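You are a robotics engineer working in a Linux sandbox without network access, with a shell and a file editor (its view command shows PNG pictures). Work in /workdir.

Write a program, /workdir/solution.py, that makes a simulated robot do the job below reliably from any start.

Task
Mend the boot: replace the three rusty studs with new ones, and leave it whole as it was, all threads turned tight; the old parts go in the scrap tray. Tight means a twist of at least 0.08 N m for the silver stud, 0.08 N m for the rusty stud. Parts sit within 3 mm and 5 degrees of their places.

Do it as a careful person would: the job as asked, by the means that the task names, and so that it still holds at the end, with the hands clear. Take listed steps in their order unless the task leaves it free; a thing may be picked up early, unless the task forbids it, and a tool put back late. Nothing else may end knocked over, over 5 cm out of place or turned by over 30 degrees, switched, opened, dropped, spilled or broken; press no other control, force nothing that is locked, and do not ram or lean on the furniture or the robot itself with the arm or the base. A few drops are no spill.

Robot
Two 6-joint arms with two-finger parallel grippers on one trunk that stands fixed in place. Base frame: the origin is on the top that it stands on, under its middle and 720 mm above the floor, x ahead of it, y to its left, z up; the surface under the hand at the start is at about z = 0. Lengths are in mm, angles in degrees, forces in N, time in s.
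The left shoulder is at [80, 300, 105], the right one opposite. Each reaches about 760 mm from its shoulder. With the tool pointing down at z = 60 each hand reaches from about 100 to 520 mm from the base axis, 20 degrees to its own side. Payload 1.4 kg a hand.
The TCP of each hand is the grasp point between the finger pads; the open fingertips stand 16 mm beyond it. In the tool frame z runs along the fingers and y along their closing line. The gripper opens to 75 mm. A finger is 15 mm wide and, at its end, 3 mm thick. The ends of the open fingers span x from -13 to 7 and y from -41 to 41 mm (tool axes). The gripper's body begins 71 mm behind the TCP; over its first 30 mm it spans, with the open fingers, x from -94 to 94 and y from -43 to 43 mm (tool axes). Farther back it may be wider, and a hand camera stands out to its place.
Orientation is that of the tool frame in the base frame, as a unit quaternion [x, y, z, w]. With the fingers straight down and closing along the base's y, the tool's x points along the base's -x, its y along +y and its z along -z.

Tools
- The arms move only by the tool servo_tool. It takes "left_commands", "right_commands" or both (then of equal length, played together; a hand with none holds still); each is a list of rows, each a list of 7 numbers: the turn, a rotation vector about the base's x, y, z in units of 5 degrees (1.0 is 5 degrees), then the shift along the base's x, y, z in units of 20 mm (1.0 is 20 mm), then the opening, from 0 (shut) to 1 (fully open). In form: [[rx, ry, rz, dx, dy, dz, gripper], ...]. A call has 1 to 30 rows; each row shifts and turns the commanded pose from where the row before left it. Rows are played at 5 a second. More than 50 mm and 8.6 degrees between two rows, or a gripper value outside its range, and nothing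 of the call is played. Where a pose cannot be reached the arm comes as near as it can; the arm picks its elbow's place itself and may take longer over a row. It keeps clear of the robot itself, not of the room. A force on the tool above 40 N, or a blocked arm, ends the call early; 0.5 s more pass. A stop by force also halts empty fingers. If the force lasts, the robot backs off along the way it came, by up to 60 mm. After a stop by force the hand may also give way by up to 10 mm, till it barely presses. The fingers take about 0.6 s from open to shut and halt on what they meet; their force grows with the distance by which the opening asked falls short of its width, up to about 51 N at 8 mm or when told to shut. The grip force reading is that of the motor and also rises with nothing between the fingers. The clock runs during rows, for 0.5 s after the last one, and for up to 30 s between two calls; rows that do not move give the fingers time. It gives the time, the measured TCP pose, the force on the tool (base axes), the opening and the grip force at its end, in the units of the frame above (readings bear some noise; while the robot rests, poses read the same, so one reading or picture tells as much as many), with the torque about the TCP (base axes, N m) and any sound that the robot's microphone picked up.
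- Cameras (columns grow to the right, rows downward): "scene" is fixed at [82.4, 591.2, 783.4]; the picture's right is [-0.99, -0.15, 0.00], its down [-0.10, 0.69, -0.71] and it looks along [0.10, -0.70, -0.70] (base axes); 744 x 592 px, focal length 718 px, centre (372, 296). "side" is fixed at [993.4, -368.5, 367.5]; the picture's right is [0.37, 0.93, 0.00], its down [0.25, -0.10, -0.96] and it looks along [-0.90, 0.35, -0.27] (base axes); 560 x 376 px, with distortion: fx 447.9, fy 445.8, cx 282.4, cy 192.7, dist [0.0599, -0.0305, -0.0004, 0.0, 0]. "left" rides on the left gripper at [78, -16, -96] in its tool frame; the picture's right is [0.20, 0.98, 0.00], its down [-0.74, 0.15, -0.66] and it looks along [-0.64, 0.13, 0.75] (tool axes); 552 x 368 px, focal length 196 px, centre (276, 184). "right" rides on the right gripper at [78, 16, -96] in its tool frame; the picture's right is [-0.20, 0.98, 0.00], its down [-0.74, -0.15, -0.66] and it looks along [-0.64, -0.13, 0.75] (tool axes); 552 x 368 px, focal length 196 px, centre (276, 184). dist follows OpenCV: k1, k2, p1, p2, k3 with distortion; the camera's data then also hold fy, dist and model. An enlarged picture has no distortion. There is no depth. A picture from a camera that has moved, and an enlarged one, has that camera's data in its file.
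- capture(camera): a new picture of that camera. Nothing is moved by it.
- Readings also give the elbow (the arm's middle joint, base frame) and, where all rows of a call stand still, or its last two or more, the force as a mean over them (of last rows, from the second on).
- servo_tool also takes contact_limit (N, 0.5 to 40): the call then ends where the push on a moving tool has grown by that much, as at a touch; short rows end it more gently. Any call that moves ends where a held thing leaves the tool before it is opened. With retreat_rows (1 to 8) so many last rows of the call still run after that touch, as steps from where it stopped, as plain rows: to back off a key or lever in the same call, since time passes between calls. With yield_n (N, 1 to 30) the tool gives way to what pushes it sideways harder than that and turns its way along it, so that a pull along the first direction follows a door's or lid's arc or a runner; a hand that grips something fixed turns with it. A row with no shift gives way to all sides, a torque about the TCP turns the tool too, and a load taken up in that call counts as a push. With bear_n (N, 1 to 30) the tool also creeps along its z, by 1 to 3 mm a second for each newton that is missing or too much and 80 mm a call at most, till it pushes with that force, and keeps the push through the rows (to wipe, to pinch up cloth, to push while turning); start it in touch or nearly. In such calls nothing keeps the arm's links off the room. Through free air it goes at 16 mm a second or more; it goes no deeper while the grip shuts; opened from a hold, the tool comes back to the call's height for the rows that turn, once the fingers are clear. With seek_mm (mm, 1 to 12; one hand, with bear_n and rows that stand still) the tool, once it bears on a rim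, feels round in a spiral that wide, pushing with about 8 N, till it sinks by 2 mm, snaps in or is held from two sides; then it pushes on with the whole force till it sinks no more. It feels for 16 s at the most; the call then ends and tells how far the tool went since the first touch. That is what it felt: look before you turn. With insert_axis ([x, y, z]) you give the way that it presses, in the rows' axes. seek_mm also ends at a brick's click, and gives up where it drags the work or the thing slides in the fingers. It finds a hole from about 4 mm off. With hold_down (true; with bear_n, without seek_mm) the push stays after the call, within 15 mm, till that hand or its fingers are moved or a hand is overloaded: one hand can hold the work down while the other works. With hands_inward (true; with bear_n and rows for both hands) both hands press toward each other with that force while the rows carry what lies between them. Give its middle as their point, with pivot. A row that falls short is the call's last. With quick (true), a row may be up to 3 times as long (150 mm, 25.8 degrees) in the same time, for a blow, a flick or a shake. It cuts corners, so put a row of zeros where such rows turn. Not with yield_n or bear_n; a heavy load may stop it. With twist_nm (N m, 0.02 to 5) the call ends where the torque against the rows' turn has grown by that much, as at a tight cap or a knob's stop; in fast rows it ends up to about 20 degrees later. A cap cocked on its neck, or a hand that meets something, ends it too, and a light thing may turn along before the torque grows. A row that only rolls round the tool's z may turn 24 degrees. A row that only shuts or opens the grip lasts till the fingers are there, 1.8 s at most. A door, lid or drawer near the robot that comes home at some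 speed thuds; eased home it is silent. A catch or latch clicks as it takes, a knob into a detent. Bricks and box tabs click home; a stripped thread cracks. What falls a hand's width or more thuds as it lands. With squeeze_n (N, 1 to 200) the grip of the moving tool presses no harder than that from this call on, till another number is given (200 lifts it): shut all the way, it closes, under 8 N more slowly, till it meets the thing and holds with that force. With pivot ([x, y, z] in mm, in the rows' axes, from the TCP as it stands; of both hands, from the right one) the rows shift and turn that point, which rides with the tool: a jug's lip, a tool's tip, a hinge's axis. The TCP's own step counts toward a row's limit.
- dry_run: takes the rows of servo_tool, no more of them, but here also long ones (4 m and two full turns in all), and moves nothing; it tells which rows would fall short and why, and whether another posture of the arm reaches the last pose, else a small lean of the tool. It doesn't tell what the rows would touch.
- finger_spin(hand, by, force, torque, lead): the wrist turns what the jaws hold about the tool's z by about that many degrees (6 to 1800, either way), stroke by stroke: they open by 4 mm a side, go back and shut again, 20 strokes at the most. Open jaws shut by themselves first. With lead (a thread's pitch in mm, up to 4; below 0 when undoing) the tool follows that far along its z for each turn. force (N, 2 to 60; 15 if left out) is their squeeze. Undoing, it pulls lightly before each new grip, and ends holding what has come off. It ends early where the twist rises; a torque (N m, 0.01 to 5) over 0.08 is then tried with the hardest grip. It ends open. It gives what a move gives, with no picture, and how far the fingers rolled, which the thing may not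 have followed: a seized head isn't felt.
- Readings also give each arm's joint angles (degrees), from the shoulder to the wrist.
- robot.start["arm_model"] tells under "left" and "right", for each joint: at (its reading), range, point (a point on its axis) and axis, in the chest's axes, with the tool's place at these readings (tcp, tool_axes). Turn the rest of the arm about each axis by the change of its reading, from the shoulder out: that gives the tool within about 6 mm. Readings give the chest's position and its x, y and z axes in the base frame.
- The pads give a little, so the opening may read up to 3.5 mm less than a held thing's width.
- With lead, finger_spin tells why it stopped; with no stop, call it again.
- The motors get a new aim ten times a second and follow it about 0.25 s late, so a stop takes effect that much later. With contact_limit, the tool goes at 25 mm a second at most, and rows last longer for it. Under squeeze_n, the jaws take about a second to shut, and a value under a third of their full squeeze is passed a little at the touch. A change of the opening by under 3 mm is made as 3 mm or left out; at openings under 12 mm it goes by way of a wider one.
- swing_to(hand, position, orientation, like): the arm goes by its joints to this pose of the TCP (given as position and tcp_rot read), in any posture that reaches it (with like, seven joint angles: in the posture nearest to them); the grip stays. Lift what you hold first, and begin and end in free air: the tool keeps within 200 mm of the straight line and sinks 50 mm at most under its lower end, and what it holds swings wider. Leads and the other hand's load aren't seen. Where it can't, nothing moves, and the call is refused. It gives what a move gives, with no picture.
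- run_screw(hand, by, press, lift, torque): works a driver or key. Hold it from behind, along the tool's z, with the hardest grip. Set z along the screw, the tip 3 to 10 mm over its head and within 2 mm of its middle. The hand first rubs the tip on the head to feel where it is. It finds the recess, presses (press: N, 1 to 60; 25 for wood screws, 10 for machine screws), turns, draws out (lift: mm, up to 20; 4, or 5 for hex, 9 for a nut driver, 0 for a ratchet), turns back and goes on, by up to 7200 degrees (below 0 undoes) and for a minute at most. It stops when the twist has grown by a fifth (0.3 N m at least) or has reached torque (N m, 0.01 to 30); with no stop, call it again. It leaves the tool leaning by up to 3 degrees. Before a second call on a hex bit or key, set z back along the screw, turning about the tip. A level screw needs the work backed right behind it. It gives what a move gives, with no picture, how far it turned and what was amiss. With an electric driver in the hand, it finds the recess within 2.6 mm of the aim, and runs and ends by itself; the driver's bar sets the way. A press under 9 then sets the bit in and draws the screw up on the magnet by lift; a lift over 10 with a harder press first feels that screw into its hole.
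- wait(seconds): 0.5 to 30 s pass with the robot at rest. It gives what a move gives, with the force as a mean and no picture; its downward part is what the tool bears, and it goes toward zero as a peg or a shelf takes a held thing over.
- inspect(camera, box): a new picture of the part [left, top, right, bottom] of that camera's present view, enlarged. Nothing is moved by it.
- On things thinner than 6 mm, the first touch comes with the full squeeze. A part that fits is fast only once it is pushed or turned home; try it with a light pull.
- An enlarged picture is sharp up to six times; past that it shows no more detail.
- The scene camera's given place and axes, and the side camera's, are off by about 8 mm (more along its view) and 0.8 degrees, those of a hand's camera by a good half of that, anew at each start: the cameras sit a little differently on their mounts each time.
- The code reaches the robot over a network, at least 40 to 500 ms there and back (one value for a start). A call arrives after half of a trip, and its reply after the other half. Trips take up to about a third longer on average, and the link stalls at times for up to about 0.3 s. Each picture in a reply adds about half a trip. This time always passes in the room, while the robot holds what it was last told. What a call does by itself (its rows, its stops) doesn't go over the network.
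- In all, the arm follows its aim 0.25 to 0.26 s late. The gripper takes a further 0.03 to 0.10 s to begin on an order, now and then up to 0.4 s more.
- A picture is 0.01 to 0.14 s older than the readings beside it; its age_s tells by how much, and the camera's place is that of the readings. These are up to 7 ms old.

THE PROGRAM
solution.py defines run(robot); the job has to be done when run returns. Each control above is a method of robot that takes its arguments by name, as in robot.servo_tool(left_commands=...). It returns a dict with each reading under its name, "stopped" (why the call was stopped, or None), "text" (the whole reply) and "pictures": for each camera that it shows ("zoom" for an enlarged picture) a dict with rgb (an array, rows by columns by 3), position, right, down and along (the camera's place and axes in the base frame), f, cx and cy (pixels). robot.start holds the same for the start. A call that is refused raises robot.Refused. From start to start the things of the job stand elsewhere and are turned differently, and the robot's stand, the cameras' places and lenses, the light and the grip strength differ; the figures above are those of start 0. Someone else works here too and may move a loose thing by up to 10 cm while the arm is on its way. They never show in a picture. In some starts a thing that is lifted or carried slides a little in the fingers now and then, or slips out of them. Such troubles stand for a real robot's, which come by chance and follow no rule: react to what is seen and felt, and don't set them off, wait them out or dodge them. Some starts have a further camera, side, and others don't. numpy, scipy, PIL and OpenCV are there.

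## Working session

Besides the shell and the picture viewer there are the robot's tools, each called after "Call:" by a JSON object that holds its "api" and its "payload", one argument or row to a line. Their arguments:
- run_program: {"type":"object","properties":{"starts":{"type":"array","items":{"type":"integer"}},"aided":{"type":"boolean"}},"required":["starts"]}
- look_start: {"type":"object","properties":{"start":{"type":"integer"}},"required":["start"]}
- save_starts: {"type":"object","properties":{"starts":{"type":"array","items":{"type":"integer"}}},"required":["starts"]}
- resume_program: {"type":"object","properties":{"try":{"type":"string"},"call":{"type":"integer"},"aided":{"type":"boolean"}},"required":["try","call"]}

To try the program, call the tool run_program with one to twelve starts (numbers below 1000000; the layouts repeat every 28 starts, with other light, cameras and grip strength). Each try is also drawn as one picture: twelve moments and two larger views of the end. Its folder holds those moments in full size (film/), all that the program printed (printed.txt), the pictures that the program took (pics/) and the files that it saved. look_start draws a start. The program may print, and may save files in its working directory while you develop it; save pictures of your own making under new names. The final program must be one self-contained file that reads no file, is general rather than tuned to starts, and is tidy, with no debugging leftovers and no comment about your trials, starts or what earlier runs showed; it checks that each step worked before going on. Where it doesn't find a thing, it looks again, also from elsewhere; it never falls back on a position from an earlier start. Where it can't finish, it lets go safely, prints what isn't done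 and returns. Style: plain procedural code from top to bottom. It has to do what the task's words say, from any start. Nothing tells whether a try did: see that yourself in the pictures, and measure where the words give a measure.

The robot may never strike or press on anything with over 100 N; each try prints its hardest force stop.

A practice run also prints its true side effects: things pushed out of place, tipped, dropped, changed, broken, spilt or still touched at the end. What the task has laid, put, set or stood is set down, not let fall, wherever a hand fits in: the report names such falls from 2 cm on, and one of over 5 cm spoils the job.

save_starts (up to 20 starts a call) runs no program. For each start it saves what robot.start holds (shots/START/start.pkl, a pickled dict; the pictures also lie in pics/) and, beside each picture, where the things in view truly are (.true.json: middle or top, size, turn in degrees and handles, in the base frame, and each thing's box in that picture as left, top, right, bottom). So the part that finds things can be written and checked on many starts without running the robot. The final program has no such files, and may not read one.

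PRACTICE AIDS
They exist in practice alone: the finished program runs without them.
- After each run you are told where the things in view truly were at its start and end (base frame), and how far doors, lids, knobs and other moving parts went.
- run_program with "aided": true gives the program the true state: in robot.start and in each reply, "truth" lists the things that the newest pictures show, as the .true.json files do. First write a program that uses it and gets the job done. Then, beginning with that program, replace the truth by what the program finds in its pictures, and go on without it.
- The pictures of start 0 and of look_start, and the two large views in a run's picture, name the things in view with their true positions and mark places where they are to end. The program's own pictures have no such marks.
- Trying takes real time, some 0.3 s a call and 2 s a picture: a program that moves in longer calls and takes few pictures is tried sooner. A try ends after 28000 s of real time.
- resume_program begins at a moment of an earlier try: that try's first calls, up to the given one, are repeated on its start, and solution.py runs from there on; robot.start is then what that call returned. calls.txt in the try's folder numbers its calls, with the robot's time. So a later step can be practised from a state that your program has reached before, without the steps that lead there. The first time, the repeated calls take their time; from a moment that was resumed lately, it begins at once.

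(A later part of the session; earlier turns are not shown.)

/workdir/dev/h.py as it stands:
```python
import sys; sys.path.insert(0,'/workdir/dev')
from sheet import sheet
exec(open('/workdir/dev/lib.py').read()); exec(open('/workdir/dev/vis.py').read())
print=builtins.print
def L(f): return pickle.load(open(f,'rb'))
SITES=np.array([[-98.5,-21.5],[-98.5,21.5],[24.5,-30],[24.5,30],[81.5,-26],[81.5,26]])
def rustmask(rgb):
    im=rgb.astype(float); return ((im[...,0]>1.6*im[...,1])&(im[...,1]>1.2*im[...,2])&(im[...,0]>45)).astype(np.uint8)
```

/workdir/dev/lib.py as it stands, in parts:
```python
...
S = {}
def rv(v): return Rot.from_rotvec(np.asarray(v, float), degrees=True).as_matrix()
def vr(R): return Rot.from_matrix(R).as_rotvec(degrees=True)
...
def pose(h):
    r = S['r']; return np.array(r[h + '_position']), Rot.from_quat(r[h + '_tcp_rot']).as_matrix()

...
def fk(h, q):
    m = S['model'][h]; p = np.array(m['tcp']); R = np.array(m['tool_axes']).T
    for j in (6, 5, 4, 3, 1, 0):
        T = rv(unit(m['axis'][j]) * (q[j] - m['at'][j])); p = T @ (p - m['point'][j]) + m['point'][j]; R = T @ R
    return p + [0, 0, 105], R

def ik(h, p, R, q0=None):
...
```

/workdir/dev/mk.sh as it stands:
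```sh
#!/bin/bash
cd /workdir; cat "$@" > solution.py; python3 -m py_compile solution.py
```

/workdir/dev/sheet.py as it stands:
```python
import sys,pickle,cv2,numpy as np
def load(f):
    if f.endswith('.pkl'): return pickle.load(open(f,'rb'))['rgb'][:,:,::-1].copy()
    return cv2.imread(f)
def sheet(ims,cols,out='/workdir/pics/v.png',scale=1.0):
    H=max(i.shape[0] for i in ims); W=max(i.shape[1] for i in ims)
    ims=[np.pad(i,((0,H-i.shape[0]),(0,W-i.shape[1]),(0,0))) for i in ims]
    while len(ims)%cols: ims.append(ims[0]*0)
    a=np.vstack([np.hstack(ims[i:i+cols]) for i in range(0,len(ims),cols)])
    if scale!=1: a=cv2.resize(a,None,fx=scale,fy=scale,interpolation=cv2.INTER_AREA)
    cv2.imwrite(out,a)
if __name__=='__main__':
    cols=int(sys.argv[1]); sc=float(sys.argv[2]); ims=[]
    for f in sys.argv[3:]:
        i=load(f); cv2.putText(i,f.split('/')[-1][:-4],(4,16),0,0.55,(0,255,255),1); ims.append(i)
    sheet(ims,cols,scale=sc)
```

Call:
{"api": "run_program", "payload": {
  "starts": [0,1]
}}

```text
start 0: the program ran to its end; ended at 151 s after 158 calls; force stops 0; side effects: none; picture: runs/013_start0/film.png
truly, at the start (base frame, mm): football boot middle [147.0, 11.0, 57.0], turned -83.0 degrees; silver stud middle [266.0, -432.0, 9.0], turned 24.0 degrees; silver stud middle [157.0, 112.0, 120.0], turned -83.0 degrees; silver stud middle [120.0, -17.0, 120.0], turned -83.0 degrees; silver stud middle [200.0, -413.0, 9.0], turned -180.0 degrees; silver stud middle [264.0, -169.0, 9.0], turned 124.0 degrees; silver stud middle [183.0, -66.0, 120.0], turned -83.0 degrees; rusty stud middle [114.0, 106.0, 120.0], turned -83.0 degrees; rusty stud middle [180.0, -9.0, 120.0], turned -83.0 degrees; rusty stud middle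 [131.0, -73.0, 120.0], turned -83.0 degrees; scrap tray top [375.0, -305.0, 12.0], turned -90.0 degrees; black right sandal middle [416.0, 310.0, 40.0], turned 136.0 degrees; scrap tray middle [375.0, -305.0, 19.0], turned -90.0 degrees; stud board middle [335.0, -305.0, 9.0], turned -90.0 degrees; pale blue toothbrush middle [415.0, 141.0, 7.0], turned 95.0 degrees; steel pump dish middle [630.0, 292.0, 95.0], slid to -0.0 (shut 0.0, open 6.0)
truly, at the end (base frame, mm): football boot middle [147.0, 11.0, 57.0], turned -83.0 degrees; silver stud middle [266.0, -432.0, 9.0], turned 24.0 degrees; silver stud middle [157.0, 112.0, 120.0], turned -83.0 degrees; silver stud middle [120.0, -17.0, 120.0], turned -83.0 degrees; silver stud middle [200.0, -413.0, 9.0], turned -180.0 degrees; silver stud middle [264.0, -169.0, 9.0], turned 124.0 degrees; silver stud middle [183.0, -66.0, 120.0], turned -83.0 degrees; rusty stud middle [114.0, 106.0, 120.0], turned -83.0 degrees; rusty stud middle [180.0, -9.0, 120.0], turned -83.0 degrees; rusty stud middle [131.0, -73.0, 120.0], turned -83.0 degrees; scrap tray top [375.0, -305.0, 12.0], turned -90.0 degrees; scrap tray middle [375.0, -305.0, 19.0], turned -90.0 degrees; stud board middle [335.0, -305.0, 9.0], turned -90.0 degrees; white wipe middle [475.0, -41.0, 30.0], its own corners [[470.0, 37.0, 26.0], [408.0, -105.0, 2.0], [522.0, -129.0, 0.0], [494.0, 31.0, 24.0]], 58% lying open; pale blue toothbrush middle [415.0, 141.0, 7.0], turned 95.0 degrees; black right sandal middle [416.0, 310.0, 40.0], turned 136.0 degrees
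truly, parts that move: steel pump dish slides from 0 (shut) to 6 (open) mm: -0 at the start, -0 to -0 on the way, -0 at the end

start 1: the program ran to its end; ended at 209 s after 160 calls; force stops 0; side effects: none; picture: runs/013_start1/film.png
truly, at the start (base frame, mm): football boot middle [153.0, -22.0, 57.0], turned -106.0 degrees; silver stud middle [209.0, -384.0, 9.0], turned -96.0 degrees; silver stud middle [201.0, 66.0, 120.0], turned -106.0 degrees; silver stud middle [117.0, -38.0, 120.0], turned -106.0 degrees; silver stud middle [320.0, -212.0, 9.0], turned -115.0 degrees; silver stud middle [249.0, -484.0, 9.0], turned -106.0 degrees; silver stud middle [156.0, -108.0, 120.0], turned -106.0 degrees; rusty stud middle [159.0, 78.0, 120.0], turned -106.0 degrees; rusty stud middle [175.0, -54.0, 120.0], turned -106.0 degrees; rusty stud middle [106.0, -94.0, 120.0], turned -106.0 degrees; scrap tray top [368.0, -349.0, 12.0], turned 49.0 degrees; black right sandal middle [416.0, 260.0, 40.0], turned 136.0 degrees; scrap tray middle [368.0, -349.0, 19.0], turned 49.0 degrees; stud board middle [332.0, -368.0, 9.0], turned -87.0 degrees; cotton swab middle [568.0, 389.0, 27.0], turned -74.0 degrees; cotton swab middle [565.0, 396.0, 23.0], turned -99.0 degrees
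truly, at the end (base frame, mm): football boot middle [153.0, -22.0, 57.0], turned -106.0 degrees; silver stud middle [209.0, -384.0, 9.0], turned -96.0 degrees; silver stud middle [201.0, 66.0, 120.0], turned -106.0 degrees; silver stud middle [117.0, -38.0, 120.0], turned -106.0 degrees; silver stud middle [320.0, -212.0, 9.0], turned -115.0 degrees; silver stud middle [249.0, -484.0, 9.0], turned -106.0 degrees; silver stud middle [156.0, -108.0, 120.0], turned -106.0 degrees; rusty stud middle [159.0, 78.0, 120.0], turned -106.0 degrees; rusty stud middle [175.0, -54.0, 120.0], turned -106.0 degrees; rusty stud middle [106.0, -94.0, 120.0], turned -106.0 degrees; scrap tray top [368.0, -349.0, 12.0], turned 49.0 degrees; white wipe middle [475.0, -91.0, 30.0], its own corners [[470.0, -13.0, 26.0], [408.0, -155.0, 2.0], [522.0, -179.0, 0.0], [494.0, -19.0, 24.0]], 58% lying open; scrap tray middle [368.0, -349.0, 19.0], turned 49.0 degrees; black right sandal middle [416.0, 260.0, 40.0], turned 136.0 degrees; stud board middle [332.0, -368.0, 9.0], turned -87.0 degrees; yellow tape roll middle [480.0, -48.0, 15.0], turned -50.0 degrees
```

```bash
cd /workdir/dev; cat > t7.py <<'EOF'
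from h import *
import matplotlib
EOF
python3 t7.py 2>&1 | tail -1; cat > t7.py <<'EOF'
from h import *
idx=[0,1,3,4,5,6]
def jac(h,q):
    p,R=fk(h,q); J=[]
    for j in idx:
        d=np.zeros(7); d[j]=0.01; a,B=fk(h,q+d); J.append(np.r_[a-p,vr(B@R.T)]/0.01)
    return np.array(J).T
ims=[]
for run in ('013_start0','013_start1'):
    o=L(f'/workdir/runs/{run}/fric.pkl'); S['model']=o['model']
    for h in ('right','left'):
        D=o[h]; r=D[0][1]; p=np.array(r[h+'_position']); R=Rot.from_quat(r[h+'_tcp_rot']).as_matrix()
        QC=[];QM=[];E=[];QR=[]
        for x,r in D:
            p=p+x[:3]; R=rv(x[3:])@R; q0=np.array(r[h+'_joint angles'])
            pm=np.array(r[h+'_position']); Rm=Rot.from_quat(r[h+'_tcp_rot']).as_matrix()
            QC.append(ik(h,p,R,q0)[0][idx]); QM.append(ik(h,pm,Rm,q0)[0][idx]); a,B=fk(h,q0); E.append(np.r_[a-pm,vr(B@Rm.T)]); QR.append(q0[idx])
        QC,QM,E,QR=map(np.array,(QC,QM,E,QR)); e=QC-QM
        print(run,h,'q',QM.mean(0),'fk err',E.mean(0),E.std(0)); print('  range',e.min(0),e.max(0))
        out=[]
        for j in range(6):
            def res(x):
                d,c=x; m=QM[:-1,j]; pred=np.clip(m,QC[1:,j]-c-d,QC[1:,j]-c+d); return pred-QM[1:,j]
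            s=least_squares(res,[np.ptp(e[:,j])/2.5,e[:,j].mean()]); out.append([*s.x,np.std(s.fun)])
            im=np.full((200,200,3),255,np.uint8); sc=40
            for a,b in zip(QC[1:,j]-QM[:-1,j]-s.x[1],QM[1:,j]-QM[:-1,j]): cv2.circle(im,(int(100+a*sc),int(100-b*sc)),1,(0,0,0),-1)
            cv2.rectangle(im,(0,0),(199,199),(200,0,0)); ims.append(im)
        out=np.array(out); print('  d',out[:,0],'rms',out[:,2]); print('  mm/deg',np.linalg.norm(jac(h,q0)[:3],axis=0))
        w=[i for i,(x,r) in enumerate(D) if i and not x.any()]; print('  creep',np.abs(QM[w]-QM[np.array(w)-1]).mean(0))
sheet(ims,6)
EOF
python3 t7.py
```

```text
ModuleNotFoundError: No module named 'matplotlib'
013_start0 right q [ 23.46   7.73  89.8   77.09  91.52 -17.44] fk err [ 0.07  0.02  0.09 -0.   -0.02  0.  ] [0.19 0.2  0.22 0.06 0.07 0.06]
  range [-0.81 -0.48 -1.16 -0.75 -1.45 -0.68] [0.14 1.67 0.82 1.07 0.02 0.95]
  d [0.25 0.78 0.64 0.54 0.5  0.45] rms [0.12 0.13 0.19 0.17 0.14 0.17]
  mm/deg [5.22 4.94 5.55 4.26 2.91 0.77]
  creep [0.06 0.05 0.11 0.06 0.08 0.04]
013_start0 left q [ 23.9   -6.81 100.71  82.55  89.07  16.08] fk err [-0.01  0.03 -0.02  0.01  0.01  0.  ] [0.19 0.17 0.2  0.05 0.07 0.06]
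  range [-0.67 -0.42 -1.44 -1.67 -1.13 -1.12] [0.47 1.55 0.42 0.18 0.14 0.43]
  d [0.22 0.57 0.58 0.68 0.41 0.37] rms [0.16 0.14 0.15 0.14 0.14 0.19]
  mm/deg [3.42 3.25 5.12 4.26 2.91 0.77]
  creep [0.05 0.05 0.05 0.05 0.06 0.06]
013_start1 right q [ 23.35   7.66  90.32  76.58  91.04 -17.33] fk err [ 0.02 -0.08 -0.01 -0.01  0.01  0.  ] [0.18 0.2  0.21 0.05 0.05 0.06]
  range [-0.67 -0.65 -1.61 -0.18 -1.05 -0.11] [0.46 1.39 0.38 1.67 0.34 1.04]
  d [0.3  0.68 0.64 0.56 0.38 0.33] rms [0.12 0.15 0.17 0.16 0.14 0.13]
  mm/deg [5.22 4.94 5.6  4.26 2.91 0.77]
  creep [0.06 0.03 0.03 0.04 0.09 0.05]
013_start1 left q [ 24.12  -6.57 100.5   82.46  89.28  16.36] fk err [-0.04 -0.03 -0.06 -0.    0.01 -0.  ] [0.21 0.14 0.18 0.05 0.07 0.05]
  range [-0.53 -0.34 -1.62 -1.26 -1.17 -1.01] [0.48 1.57 0.36 0.47 0.44 0.4 ]
  d [0.26 0.59 0.6  0.55 0.56 0.39] rms [0.12 0.16 0.16 0.17 0.14 0.15]
  mm/deg [3.48 3.3  5.15 4.26 2.91 0.77]
  creep [0.04 0.03 0.03 0.05 0.03 0.04]
```

View /workdir/pics/v.png

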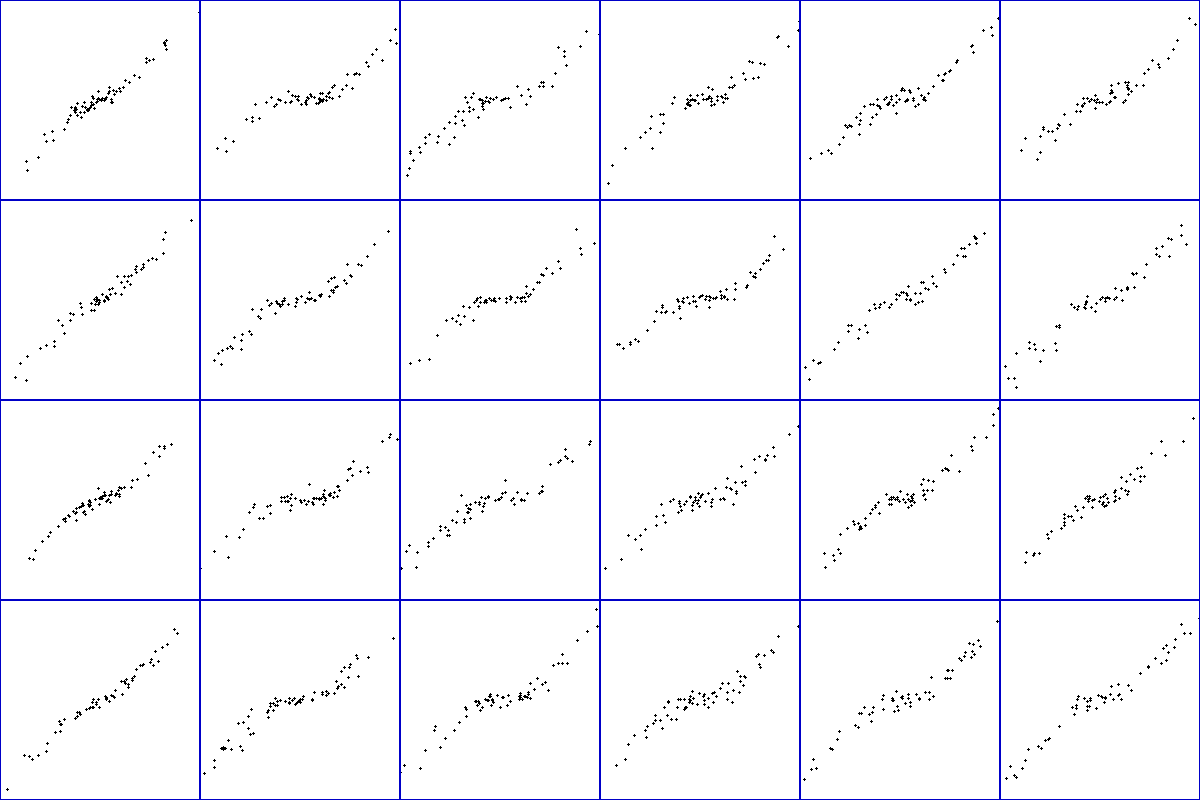

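```bash
cd /workdir/dev; cat > t8.py <<'EOF'
from h import *
idx=[0,1,3,4,5,6]
ims=[]
for run in ('013_start0','013_start1'):
    o=L(f'/workdir/runs/{run}/fric.pkl'); S['model']=o['model']
    for h in ('right','left'):
        D=o[h]; r=D[0][1]; p=np.array(r[h+'_position']); R=Rot.from_quat(r[h+'_tcp_rot']).as_matrix()
        QC=[];QM=[];QR=[]
        for x,r in D:
            p=p+x[:3]; R=rv(x[3:])@R; q0=np.array(r[h+'_joint angles'])
            pm=np.array(r[h+'_position']); Rm=Rot.from_quat(r[h+'_tcp_rot']).as_matrix()
            QC.append(ik(h,p,R,q0)[0][idx]); QM.append(ik(h,pm,Rm,q0)[0][idx]); QR.append(q0[idx])
        QC,QM,QR=map(np.array,(QC,QM,QR))
        if 1: print('ik-read',(QM-QR).std(0))
        QM=QR
        e=QC-QM; out=[]
        for j in range(6):
            dq=np.diff(QM[:,j]); dc=np.diff(QC[:,j])
            def res(x):
                d,lam,c,g=x; e0=e[:-1,j]-c-g*(QM[:-1,j]-QM[:,j].mean()); s=np.sign(dc)
                m=np.linspace(0,8,801)[None]*s[:,None]
                f=m*(1+g)+(s*d-e0)[:,None]*(1-np.exp(-np.abs(m)/lam))
                return np.array([s_*np.interp(abs(a),np.maximum.accumulate(s_*ff),np.abs(mm)) for a,ff,mm,s_ in zip(dc,f,m,s)])-dq
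            s=least_squares(res,[np.ptp(e[:,j])/2.5,0.2,e[:,j].mean(),0],bounds=([0,0.01,-3,-.2],[2,2,3,.2]),diff_step=1e-2); out.append([*s.x,np.std(s.fun)])
            im=np.full((200,200,3),255,np.uint8); sc=35
            P=np.c_[100+(QM[:,j]-QM[:,j].mean())*sc*0.8,100-(e[:,j]-e[:,j].mean())*80].astype(np.int32)
            for a,b in zip(dq,e[1:,j]-e[:,j].mean()): cv2.circle(im,(int(100+a*sc),int(100-b*80)),1,(0,0,0),-1)
            cv2.rectangle(im,(0,0),(199,199),(200,0,0)); ims.append(im)
        out=np.array(out); print('  d',out[:,0],'lam',out[:,1],'g',out[:,3],'rms',out[:,4])
sheet(ims,6)
EOF
python3 t8.py
```

```text
ik-read [0.05 0.06 0.07 0.06 0.06 0.06]
  d [0.3  0.77 0.63 0.52 0.55 0.49] lam [0.23 0.05 0.01 0.09 0.29 0.22] g [-0.02  0.02  0.01  0.04  0.01 -0.04] rms [0.1  0.12 0.18 0.15 0.1  0.13]
ik-read [0.05 0.05 0.05 0.05 0.05 0.06]
  d [0.24 0.56 0.6  0.68 0.44 0.37] lam [0.17 0.05 0.04 0.12 0.28 0.06] g [ 0.02  0.01 -0.01 -0.01  0.01  0.02] rms [0.15 0.13 0.15 0.12 0.11 0.17]
ik-read [0.04 0.05 0.07 0.05 0.05 0.06]
  d [0.34 0.7  0.64 0.57 0.38 0.34] lam [0.16 0.05 0.06 0.19 0.11 0.11] g [-0.02 -0.02 -0.02 -0.02  0.02 -0.  ] rms [0.1  0.14 0.15 0.14 0.13 0.11]
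ik-read [0.05 0.05 0.05 0.05 0.06 0.06]
  d [0.27 0.6  0.6  0.62 0.56 0.39] lam [0.08 0.06 0.02 0.24 0.18 0.19] g [0.   0.02 0.01 0.01 0.01 0.  ] rms [0.12 0.16 0.15 0.13 0.12 0.14]
```

View /workdir/pics/v.png

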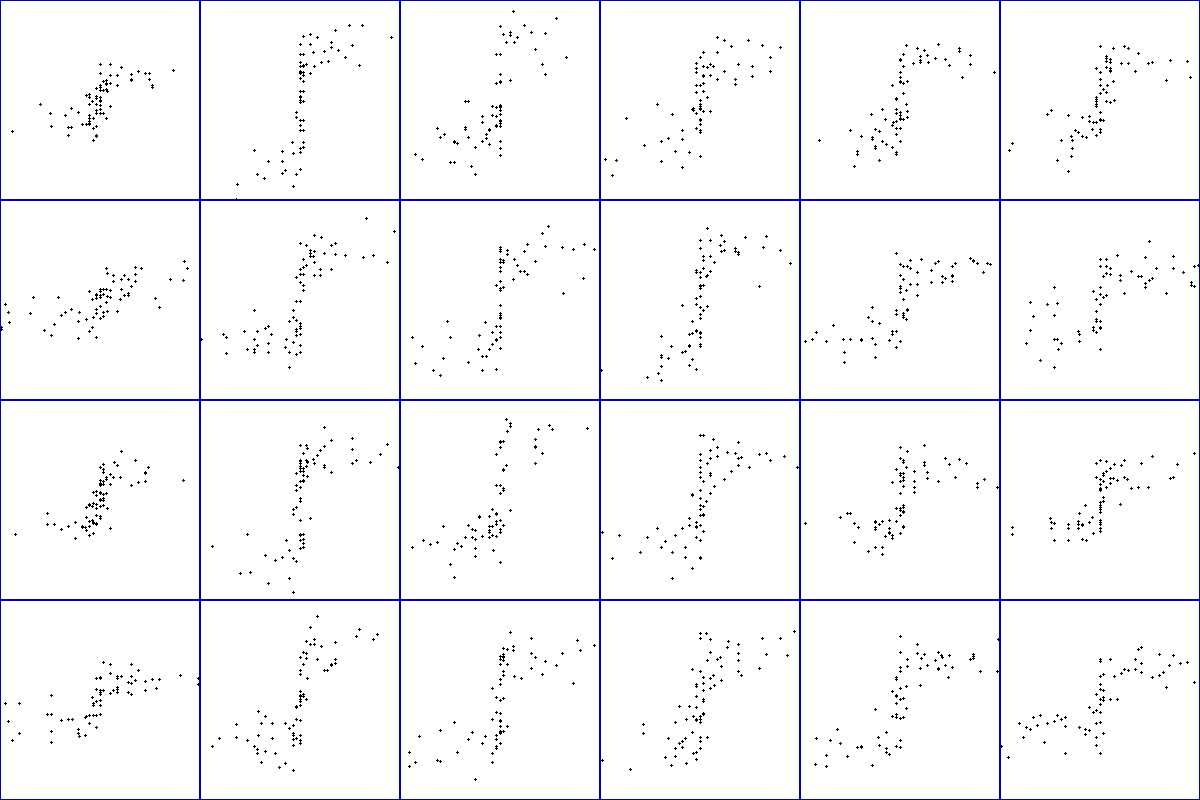

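```bash
cd /workdir
python3 - <<'EOF'
import pickle,numpy as np
d=pickle.load(open('/workdir/shots/0/start.pkl','rb'))
for h in ('left','right'):
    m=d['arm_model'][h]
    for k in m: print(h,k,m[k])
print([k for k in d])
EOF
grep -h "stopped" runs/*/log.txt | head
```

```text
left at [0.52, 25.11, 0.01, 76.15, 79.22, 89.55, 0.7]
left range [[-148.0, 173.0], [-88.0, 118.0], [0.0, 0.0], [2.0, 175.0], [-88.0, 88.0], [2.0, 178.0], [-118.0, 118.0]]
left point [[60.0, 300.0, -40.9], [80.0, 299.8, 0.0], [80.0, 299.8, 0.0], [192.0, 298.8, 239.1], [444.0, 296.5, 250.1], [482.9, 296.1, 175.8], [443.1, 296.2, 140.8]]
left axis [[0.0, 0.0, -1.0], [0.0091, 1.0, 0.0], [0.0, 0.0, 0.0], [0.0091, 1.0, 0.0], [0.0091, 1.0, 0.0], [0.9999, -0.0091, -0.0085], [0.0086, 0.0078, 0.9999]]
left slides [False, False, False, False, False, False, False]
left tcp [398.0, 295.1, 10.2]
left tool_axes [[-1.0, -0.0031, 0.0086], [-0.0032, 1.0, -0.0077], [-0.0086, -0.0078, -0.9999]]
right at [0.44, 26.0, 0.0, 73.8, 81.32, 89.39, 0.71]
right range [[-148.0, 173.0], [-88.0, 118.0], [0.0, 0.0], [2.0, 175.0], [-88.0, 88.0], [2.0, 178.0], [-118.0, 118.0]]
right point [[60.0, -300.0, -40.9], [80.0, -299.8, 0.0], [80.0, -299.8, 0.0], [195.7, -298.9, 237.3], [447.3, -297.0, 254.8], [485.4, -296.7, 180.0], [445.2, -296.6, 145.5]]
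right axis [[0.0, 0.0, 1.0], [-0.0077, 1.0, 0.0], [0.0, 0.0, 0.0], [-0.0077, 1.0, 0.0], [-0.0077, 1.0, 0.0], [-0.9998, -0.0077, 0.0194], [-0.0195, 0.0104, -0.9998]]
right slides [False, False, False, False, False, False, False]
right tcp [398.7, -295.1, 15.4]
right tool_axes [[-0.9998, 0.0047, 0.0195], [0.0049, 0.9999, 0.0103], [-0.0195, 0.0104, -0.9998]]
['stopped', 'text', 'time', 'left_position', 'left_tcp_rot', 'left_force', 'left_wrist_torque', 'left_grip_width', 'left_finger_force', 'left_joint angles', 'left_elbow', 'right_position', 'right_tcp_rot', 'right_force', 'right_wrist_torque', 'right_grip_width', 'right_finger_force', 'right_joint angles', 'right_elbow', 'chest position', 'chest axes', 'pictures', 'arm_model']
    | stopped: it turns too hard, or the strokes slip, at about 0.45 N m
    | stopped: the grip shut on nothing
rolled [124.3 -53.7 135.6] yaw 120 F [-0.6, 0.0, -0.8] Tz 0.01 w 0.0 0.1 stopped in row 15 (right hand): the held thing left the tool; the commanded pose is now the measured one
```

```bash
mkdir -p /workdir/src; cd /workdir; cat > src/a_arm.py <<'EOF'
import cv2
import numpy as np
from scipy.spatial.transform import Rotation

STATE = {}
ARM = {'left': {}, 'right': {}}

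# ---------------------------------------------------------------- geometry

UP = np.array([0.0, 0.0, 1.0])
DOWN = np.diag([-1.0, 1.0, -1.0])


def unit(v):
    v = np.asarray(v, float)
    return v / (np.linalg.norm(v) + 1e-12)


def rot(degrees):
    """Rotation matrix of a rotation vector."""
    return cv2.Rodrigues(np.radians(np.asarray(degrees, float)))[0]


def rotvec(R):
    return Rotation.from_matrix(R).as_rotvec(degrees=True)


def spin(yaw):
    return rot([0, 0, yaw])


def heading(v):
    return float(np.degrees(np.arctan2(v[1], v[0])))


def wrap(angle, period=360):
    return (angle + period / 2) % period - period / 2


def turn_onto(a, b):
    """The least rotation that takes the direction a to b."""
    axis = np.cross(unit(a), unit(b))
    return rot(unit(axis) * np.degrees(np.arctan2(np.linalg.norm(axis), unit(a) @ unit(b))))


# ---------------------------------------------------------------- arms

JOINTS = [0, 1, 3, 4, 5, 6]
PLAY = np.array([0.28, 0.65, 0.6, 0.58, 0.47, 0.4])     # degrees by which friction makes each joint trail its aim


def call(name, **arguments):
    reply = getattr(STATE['robot'], name)(**arguments)
    if 'time' in reply:
        STATE['reading'] = reply
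    return reply


def reading(hand, name):
    return STATE['reading'][f'{hand}_{name}']


def read_pose(hand):
    return np.array(reading(hand, 'position')), Rotation.from_quat(reading(hand, 'tcp_rot')).as_matrix()


def set_up_arm(hand):
    start = STATE['reading']
    model = {key: np.array(value, float) for key, value in start['arm_model'][hand].items()}
    ARM[hand].update(model=model, chest=np.array(start['chest position']), limits=model['range'][JOINTS],
                     aim=read_pose(hand), sag=np.zeros(6), opening=1.0,
                     offsets=np.zeros(6), shift=np.zeros(3), twist=np.eye(3))


def forward(hand, q):
    """Tool pose and Jacobian (per degree) at the joint angles q."""
    model = ARM[hand]['model']
    R, t, axes, points = np.eye(3), ARM[hand]['chest'], np.zeros((6, 3)), np.zeros((6, 3))
    for i, j in enumerate(JOINTS):
        axes[i], points[i] = R @ unit(model['axis'][j]), R @ model['point'][j] + t
        T = rot(axes[i] * (q[i] - model['at'][j]))
        R, t = T @ R, T @ (t - points[i]) + points[i]
    p = R @ model['tcp'] + t
    return p, R @ model['tool_axes'].T, np.vstack([np.radians(np.cross(axes, p - points)).T, axes.T])


def inverse(hand, p, R, q):
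    """Joint angles near q for a tool pose; NaN where there are none."""
    q = np.array(q, float)
    for _ in range(30):
        p_now, R_now, J = forward(hand, q)
        error = np.r_[p - p_now, rotvec(R @ R_now.T)]
        if np.abs(error).max() < 0.01:
            return q
        step = np.linalg.solve(J.T @ J + 1e-4 * np.eye(6), J.T @ error)
        q += step * min(1.0, 25 / np.abs(step).max())
    return np.full(6, np.nan)


def joints(hand):
    q = np.array(reading(hand, 'joint angles'))[JOINTS]
    fine = inverse(hand, *read_pose(hand), q)
    return fine if np.abs(fine - q).max() < 1 else q


def tool(hand, q=None):
    """Where the tool is believed to be truly: the readings with the corrections found by sight."""
    arm = ARM[hand]
    p, R, _ = forward(hand, (joints(hand) if q is None else q) + arm['offsets'])
    return p + arm['shift'], arm['twist'] @ R


def solve(hand, p, R, near=None):
    """Joint readings at which the tool truly has this pose."""
    arm = ARM[hand]
    if near is None:
        near = [bearing(hand, p) * arm['model']['axis'][0][2], 15, 90, 60, 90, 0]
    return inverse(hand, p - arm['shift'], arm['twist'].T @ R, np.array(near) + arm['offsets']) - arm['offsets']


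def leeway(hand, q):
    """Degrees left to the nearest joint limit."""
    limits = ARM[hand]['limits']
    return -np.inf if np.isnan(q).any() else min((q - limits[:, 0]).min(), (limits[:, 1] - q).min())


def bearing(hand, p):
    return heading(p - ARM[hand]['model']['point'][0])


def send(hand, aims, rest=0, **options):
    """Plays the poses in aims as rows. Returns why the robot stopped, or None."""
    arm = ARM[hand]
    aims = list(aims) + [aims[-1]] * rest
    for first in range(0, len(aims), 30):
        rows = []
        for p, R in aims[first:first + 30]:
            row = np.r_[rotvec(R @ arm['aim'][1].T) / 5, (p - arm['aim'][0]) / 20, arm['opening']]
            rows.append(np.round(row, 5).tolist())
            arm['aim'] = p, R
        reply = call('servo_tool', **{f'{hand}_commands': rows}, **options)
        if reply['stopped'] or 'now the measured' in reply['text']:
            arm['aim'] = read_pose(hand)
        if reply['stopped']:
            return reply['stopped']
    return None


def follow(hand, path, speed=30.0, rate=7.5, free=True, **options):
    """Takes the joints along a path, each led by its play so that friction doesn't bend the way."""
    arm, start = ARM[hand], joints(hand)
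    limits = arm['limits']
    aims, before, lead = [arm['aim']], start, np.zeros(6)
    for q in path:
        lead = np.where(np.abs(q - before) > 0.04, PLAY * np.sign(q - before), 0.7 * lead)
        p, R, _ = forward(hand, np.clip(q + lead + arm['sag'], limits[:, 0] + 0.2, limits[:, 1] - 0.2))
        p0, R0 = aims[-1]
        turn = rotvec(R @ R0.T)
        parts = int(max(np.linalg.norm(p - p0) / (speed + 12), np.linalg.norm(turn) / min(8.5, rate + 2))) + 1
        aims += [(p0 + (p - p0) * i / parts, rot(turn * i / parts) @ R0) for i in range(1, parts + 1)]
        before = q
    stopped = send(hand, aims[1:], **options)
    if free and not stopped:
        now = joints(hand)
        lag = inverse(hand, *arm['aim'], now) - now
        if not np.isnan(lag).any():
            moved = (np.abs(now - start) > 0.25) & (np.abs(lead) == PLAY)
            arm['sag'] = np.clip(np.where(moved, 0.3 * arm['sag'] + 0.7 * (lag - lead), arm['sag']), lag - PLAY, lag + PLAY)
    return stopped


def line(hand, p, R, speed=30.0, rate=7.0, start=None):
    """Joint path for a straight way to a pose."""
    q = joints(hand) if start is None else start
    p0, R0 = tool(hand, q)
    turn = rotvec(R @ R0.T)
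    count = int(max(np.linalg.norm(p - p0) / speed, np.linalg.norm(turn) / rate)) + 1
    path = []
    for i in range(1, count + 1):
        q = solve(hand, p0 + (p - p0) * i / count, rot(turn * i / count) @ R0, q)
        if np.isnan(q).any():
            break
        path.append(q)
    return path


def move(hand, p, R, speed=30.0, rate=7.0, **options):
    path = line(hand, p, R, speed, rate)
    return follow(hand, path, speed, rate, **options) if path else 'out of reach'


def swing(hand, goal, **options):
    """Goes to the joint angles goal, all joints together."""
    start = joints(hand)
    poses = [forward(hand, start + (goal - start) * t) for t in np.linspace(0, 1, 21)]
    pace = max(max(np.linalg.norm(b[0] - a[0]) / 30, np.linalg.norm(rotvec(b[1] @ a[1].T)) / 7)
               for a, b in zip(poses, poses[1:]))
    return follow(hand, np.linspace(start, goal, int(20 * pace) + 2)[1:], **options)


def settle(hand, p, R, point=np.zeros(3), within=0.5, tries=8, **options):
    """Brings a point of the tool (tool axes) to p, with the tool about at R. Returns the distance left."""
    for attempt in range(tries + 1):
        q = joints(hand)
        p_now, R_now = tool(hand, q)
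        error = np.r_[p - p_now - R_now @ point, rotvec(R @ R_now.T)]
        if attempt == tries or (np.linalg.norm(error[:3]) < within and np.linalg.norm(error[3:]) < 1.5):
            break
        J = forward(hand, q)[2]
        J[:3] += np.radians(np.cross(J[3:].T, R_now @ point)).T
        weight = np.array([1, 1, 1, 0.25, 0.25, 0.25])
        used = np.ones(6, bool)
        for _ in range(3):
            A = J * used * weight[:, None]
            step = np.linalg.solve(A.T @ A + 0.01 * np.eye(6), A.T @ (error * weight))
            used &= np.abs(step) > 0.07
        if not used.any():
            break
        if follow(hand, [q + step * used], **options):
            break
    return float(np.linalg.norm(error[:3]))


def grip(hand, opening, **options):
    """Sets the fingers and returns the width that they reach."""
    ARM[hand]['opening'] = opening
    send(hand, [ARM[hand]['aim']], rest=2, **options)
    return reading(hand, 'grip_width')

EOF
cat > dev/z_dev.py <<'EOF'

import pickle, builtins, time, os
def log(*a):
    with open('log.txt', 'a') as f: builtins.print(*a, file=f)
np.set_printoptions(precision=2, suppress=True, linewidth=200)
def begin(robot):
    STATE['robot'] = robot; STATE['reading'] = robot.start
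    for h in ARM: set_up_arm(h)
def show(h, tag=''):
    r = STATE['reading']; p, R = tool(h)
    log(tag, p.round(1), 'yaw', round(heading(-R[:, 0])), 'z', R[:2, 2], 'F', r[h + '_force'], 'Tz', r[h + '_wrist_torque'][2], 'w', r[h + '_grip_width'], r[h + '_finger_force'], r['stopped'] or '')
def studs(truth, kind=None):
    return [t for t in truth if t['name'].endswith(' stud') and (kind is None or t['name'].startswith(kind))]
def truth_of(near):
    T = STATE['robot'].capture(camera='scene').get('truth') or []
    t = min(studs(T), key=lambda t: np.linalg.norm(np.array(t['centre']) - near))
    return t['name'], t['centre'], t['yaw'], t['tilt'], t['foot_top_z']
def save_state(name='state'): pickle.dump(({k: v for k, v in STATE.items() if k not in ('robot', 'reading')}, ARM), open(name + '.pkl', 'wb'))
def load_state(robot, f):
    a, b = pickle.load(open(f'/workdir/runs/{f}.pkl', 'rb')); STATE.update(a); ARM.update(b); STATE['robot'] = robot; STATE['reading'] = robot.start
    if 'time' not in robot.start: call('wait', seconds=0.5)
EOF
cat > dev/e10.py <<'EOF'

def run(robot):
    begin(robot); rng = np.random.default_rng(1); t0 = time.time()
    for h, p in (('right', [300, -200, 150]), ('left', [200, 220, 150])):
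        p = np.array(p, float); R = spin(bearing(h, p) + 30) @ DOWN
        swing(h, solve(h, p, R)); log('swing', tool(h)[0] - p, ARM[h]['sag'])
        tip = np.array([0, 0, 24.0])
        for i in range(12):
            g = p + rng.normal(size=3) * [3, 3, 6]; move(h, g, R); e0 = tool(h)[0] - g; out = []
            for k in range(6):
                e = settle(h, g + R @ tip, R, tip, within=0.4, tries=1); out.append(round(e, 1))
                if e < 0.4: break
            log(e0, out, rotvec(R @ tool(h)[1].T), ARM[h]['sag'])
        for i in range(3):
            for k in range(5):
                move(h, p - [0, 0, 2 * k], R); log('  dn', tool(h)[0] - p + [0, 0, 2 * k])
        for a in (-60, 60, -60, 60):
            move(h, p, spin(a + bearing(h, p)) @ DOWN); log('roll', tool(h)[0] - p, ARM[h]['sag'])
    log(time.time() - t0)
EOF
dev/mk.sh src/a_arm.py dev/z_dev.py dev/e10.py
```

```text
(no output)
```

Call:
{"api": "run_program", "payload": {
  "starts": [0],
  "aided": true
}}

```text
start 0: the program ran to its end; ended at 167 s after 178 calls; force stops 0; side effects: none; picture: runs/014_start0/film.png
truly, at the start (base frame, mm): football boot middle [147.0, 11.0, 57.0], turned -83.0 degrees; silver stud middle [266.0, -432.0, 9.0], turned 24.0 degrees; silver stud middle [157.0, 112.0, 120.0], turned -83.0 degrees; silver stud middle [120.0, -17.0, 120.0], turned -83.0 degrees; silver stud middle [200.0, -413.0, 9.0], turned -180.0 degrees; silver stud middle [264.0, -169.0, 9.0], turned 124.0 degrees; silver stud middle [183.0, -66.0, 120.0], turned -83.0 degrees; rusty stud middle [114.0, 106.0, 120.0], turned -83.0 degrees; rusty stud middle [180.0, -9.0, 120.0], turned -83.0 degrees; rusty stud middle [131.0, -73.0, 120.0],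 turned -83.0 degrees; scrap tray top [375.0, -305.0, 12.0], turned -90.0 degrees; black right sandal middle [416.0, 310.0, 40.0], turned 136.0 degrees; scrap tray middle [375.0, -305.0, 19.0], turned -90.0 degrees; stud board middle [335.0, -305.0, 9.0], turned -90.0 degrees; pale blue toothbrush middle [415.0, 141.0, 7.0], turned 95.0 degrees; steel pump dish middle [630.0, 292.0, 95.0], slid to -0.0 (shut 0.0, open 6.0)
truly, at the end (base frame, mm): football boot middle [147.0, 11.0, 57.0], turned -83.0 degrees; silver stud middle [266.0, -432.0, 9.0], turned 24.0 degrees; silver stud middle [157.0, 112.0, 120.0], turned -83.0 degrees; silver stud middle [120.0, -17.0, 120.0], turned -83.0 degrees; silver stud middle [200.0, -413.0, 9.0], turned -180.0 degrees; silver stud middle [264.0, -169.0, 9.0], turned 124.0 degrees; silver stud middle [183.0, -66.0, 120.0], turned -83.0 degrees; rusty stud middle [114.0, 106.0, 120.0], turned -83.0 degrees; rusty stud middle [180.0, -9.0, 120.0], turned -83.0 degrees; rusty stud middle [131.0, -73.0, 120.0], turned -83.0 degrees; scrap tray top [375.0, -305.0, 12.0], turned -90.0 degrees; stud board middle [335.0, -305.0, 9.0], turned -90.0 degrees; scrap tray middle [375.0, -305.0, 19.0], turned -90.0 degrees; black right sandal middle [416.0, 310.0, 40.0], turned 136.0 degrees; pale blue toothbrush middle [415.0, 141.0, 7.0], turned 95.0 degrees; white wipe middle [475.0, -41.0, 30.0], its own corners [[470.0, 37.0, 26.0], [408.0, -105.0, 2.0], [522.0, -129.0, 0.0], [494.0, 31.0, 24.0]], 58% lying open
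truly, parts that move: steel pump dish slides from 0 (shut) to 6 (open) mm: -0 at the start, -0 to -0 on the way, -0 at the end
```

```bash
cd /workdir; cat runs/014_start0/log.txt
```

```text
swing [-2.8 -1.  -0.9] [-0.02  0.19 -0.39  0.    0.12  0.12]
[0.56 0.54 0.32] [0.4, 0.4] [ 0.05 -0.1   0.31] [-0.08  0.06 -0.2  -0.06  0.12 -0.08]
[ 0.01 -0.42 -1.18] [0.6, 0.6, 0.6, 0.6, 0.6, 0.6] [-0.    0.    0.16] [-0.01  0.02 -0.38 -0.06  0.12 -0.01]
[3.21 1.46 0.81] [3.2, 1.3, 2.0, 0.7, 2.3, 0.5] [ 0.2  -0.15 -0.1 ] [-0.06 -0.2  -0.47 -0.27  0.12  0.03]
[0.12 0.21 1.02] [1.4, 1.7, 3.1, 1.4, 2.0, 2.2] [ 0.1  -0.21 -0.1 ] [ 0.   -0.13 -0.21 -0.26  0.12 -0.11]
[0.71 0.79 0.49] [1.2, 2.1, 0.7, 1.5, 1.2, 1.2] [0.   0.26 0.41] [ 0.05 -0.05 -0.14  0.03  0.09 -0.02]
[-0.8   0.48 -0.55] [3.1, 2.0, 2.8, 1.4, 0.6, 0.8] [ 0.51 -0.    0.  ] [-0.02 -0.09 -0.11 -0.13 -0.21  0.08]
[ 0.04  0.47 -0.35] [1.2, 0.3] [0.21 0.1  0.  ] [-0.02 -0.2  -0.1   0.02  0.01  0.08]
[-1.77  0.82  1.06] [2.5, 2.3, 1.1, 1.5, 1.5, 1.2] [0.62 0.05 0.16] [-0.29  0.13 -0.37  0.06 -0.25 -0.31]
[1.83 1.07 1.55] [1.1, 1.9, 2.3, 1.2, 1.1, 1.2] [-0.25  0.26 -0.2 ] [ 0.1   0.03 -0.26 -0.   -0.17  0.07]
[-0.23  0.26 -0.7 ] [2.8, 2.1, 1.3, 1.8, 1.4, 1.4] [-0.51  0.   -0.25] [-0.06  0.06 -0.44  0.12  0.04  0.  ]
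[ 1.95 -0.16  1.27] [0.5, 1.0, 1.7, 0.7, 0.4] [0.31 0.15 0.31] [-0.08  0.   -0.1   0.12 -0.04 -0.02]
[-2.13 -0.74 -0.08] [2.8, 2.2, 1.1, 1.9, 1.4, 0.9] [ 0.05 -0.1  -0.25] [-0.1   0.29 -0.31 -0.04 -0.04  0.03]
  dn [ 1.5  0.1 -1. ]
  dn [-0.  -0.4  0.2]
  dn [-0.7  0.4 -1.2]
  dn [-0.2 -0.2 -0.7]
  dn [-0.   0.6  0.8]
  dn [ 0.6 -0.2  0.8]
  dn [0.8 1.3 0.3]
  dn [-1.  -1.3 -0.6]
  dn [-0.8  0.9  0.4]
  dn [ 0.4 -0.5 -0.4]
  dn [-1.4  0.9 -0.4]
  dn [ 1.5  0.7 -0.1]
  dn [-1.   0.6  0.3]
  dn [-0.1 -1.  -1. ]
  dn [-1.6  0.7 -0.2]
roll [ 0.4 -1.1  0.9] [-0.04  0.04 -0.2   0.03 -0.04  0.21]
roll [ 1.1  1.5 -0.4] [-0.06 -0.3   0.1   0.12 -0.04 -0.3 ]
roll [-1.2 -1.1 -0. ] [ 0.04 -0.27  0.04  0.08 -0.04  0.13]
roll [-1.9  1.3  0.1] [-0.19  0.   -0.2   0.19 -0.04 -0.19]
swing [-0.8  0.6  0.6] [ 0.46  0.11 -0.02 -0.12  0.04  0.61]
[-0.56 -1.76 -0.3 ] [0.4, 0.6, 0.4] [-0.34  0.23  0.14] [ 0.01 -0.05  0.04 -0.12 -0.05 -0.2 ]
[-0.53  0.68 -0.9 ] [1.2, 1.6, 1.0, 1.0, 0.7, 0.3] [-0.    0.   -0.09] [ 0.13 -0.   -0.02 -0.04  0.05  0.18]
[ 0.22 -0.07 -0.11] [0.3] [ 0.11  0.   -0.09] [ 0.21 -0.   -0.05  0.03  0.05  0.19]
[ 0.01  0.69 -0.26] [1.9, 1.8, 3.0, 1.8, 1.7, 1.1] [-0.46  0.11  0.26] [ 0.25 -0.08 -0.07  0.08  0.01  0.43]
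[-0.58 -0.47 -0.82] [1.8, 1.0, 1.6, 1.3, 0.5, 0.3] [-0.  -0.  -0.2] [ 0.2  -0.13 -0.03  0.08  0.08  0.24]
[-0.45  0.8   0.51] [1.3, 0.5, 1.1, 1.1, 1.1, 0.7] [ 0.23 -0.23  0.03] [ 0.19 -0.18 -0.04 -0.06  0.2   0.2 ]
[ 0.96 -0.48 -1.09] [1.9, 1.9, 1.5, 0.5, 0.6, 0.7] [-0.11 -0.11 -0.2 ] [-0.03  0.02 -0.09  0.33  0.01  0.26]
[-2.24 -0.15  0.18] [0.8, 0.9, 1.3, 0.4] [-0.    0.23 -0.09] [-0.07 -0.12 -0.12 -0.03 -0.05 -0.02]
[-0.06 -0.92  1.29] [1.4, 0.9, 1.4, 0.4] [ 0.46 -0.34 -0.55] [ 0.05 -0.34  0.07 -0.04  0.17  0.01]
[0.22 0.8  1.1 ] [0.7, 1.0, 2.1, 1.0, 1.4, 0.8] [-0.11  0.11 -0.09] [-0.08 -0.12  0.12  0.05  0.07  0.21]
[-0.31 -0.08 -1.11] [1.1, 0.9, 0.1] [-0.    0.   -0.43] [-0.22 -0.21 -0.05 -0.02  0.07 -0.2 ]
[1.24 1.63 0.19] [1.3, 0.8, 1.5, 1.8, 3.5, 1.2] [ 0.   -0.11  0.26] [ 0.04 -0.33 -0.16 -0.05  0.   -0.01]
  dn [ 1.6 -0.6  0.1]
  dn [0.1 0.1 1.4]
  dn [-1.   0.8 -0.7]
  dn [-0.5 -0.2  0.6]
  dn [ 0.3 -0.2 -0.2]
  dn [0.5 0.2 0.8]
  dn [ 0.5  0.1 -0.2]
  dn [-0.8 -0.1 -0.4]
  dn [ 0.2  0.  -0.1]
  dn [ 0.1 -0.4  0.2]
  dn [-0.2 -0.1 -1.1]
  dn [ 0.7 -0.1  1.3]
  dn [ 0.1 -0.1 -0.8]
  dn [-0.1  0.5  0.5]
  dn [-0.2 -0.2 -1. ]
roll [ 0.6 -0.3  0.5] [ 0.   -0.2   0.11  0.09 -0.1   0.06]
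roll [0.4 1.3 0.2] [ 0.36 -0.2   0.11  0.19 -0.1   0.7 ]
roll [-1.8 -0.5  0.1] [ 0.15 -0.2   0.13  0.   -0.1   0.49]
roll [-0.7 -0.2 -0.7] [ 0.26  0.13 -0.21  0.29 -0.1   0.26]
146.58717322349548
```

```bash
cd /workdir; cat > dev/e11.py <<'EOF'

def run(robot):
    begin(robot); h = 'right'; t0 = time.time()
    p = np.array([300, -200, 150.]); R = spin(bearing(h, p) + 30) @ DOWN
    swing(h, solve(h, p, R)); q0 = joints(h)
    for j, inc, n in ((2, 0.1, 24), (2, -0.1, 26), (0, 0.08, 20), (0, -0.08, 20)):
        qc = inverse(h, *ARM[h]['aim'], q0); out = []
        for i in range(n):
            qc[j] += inc; send(h, [forward(h, qc)[:2]]); out.append(joints(h) - q0)
        out = np.array(out); log(j, inc, out[:, j]); log('  others', out.std(0))
    qc = inverse(h, *ARM[h]['aim'], q0); out = []
    for i in range(8):
        send(h, [forward(h, qc)[:2]]); out.append(joints(h) - q0)
    log(np.array(out))
    log(time.time() - t0, t0)
EOF
dev/mk.sh src/a_arm.py dev/z_dev.py dev/e11.py
```

```text
(no output)
```

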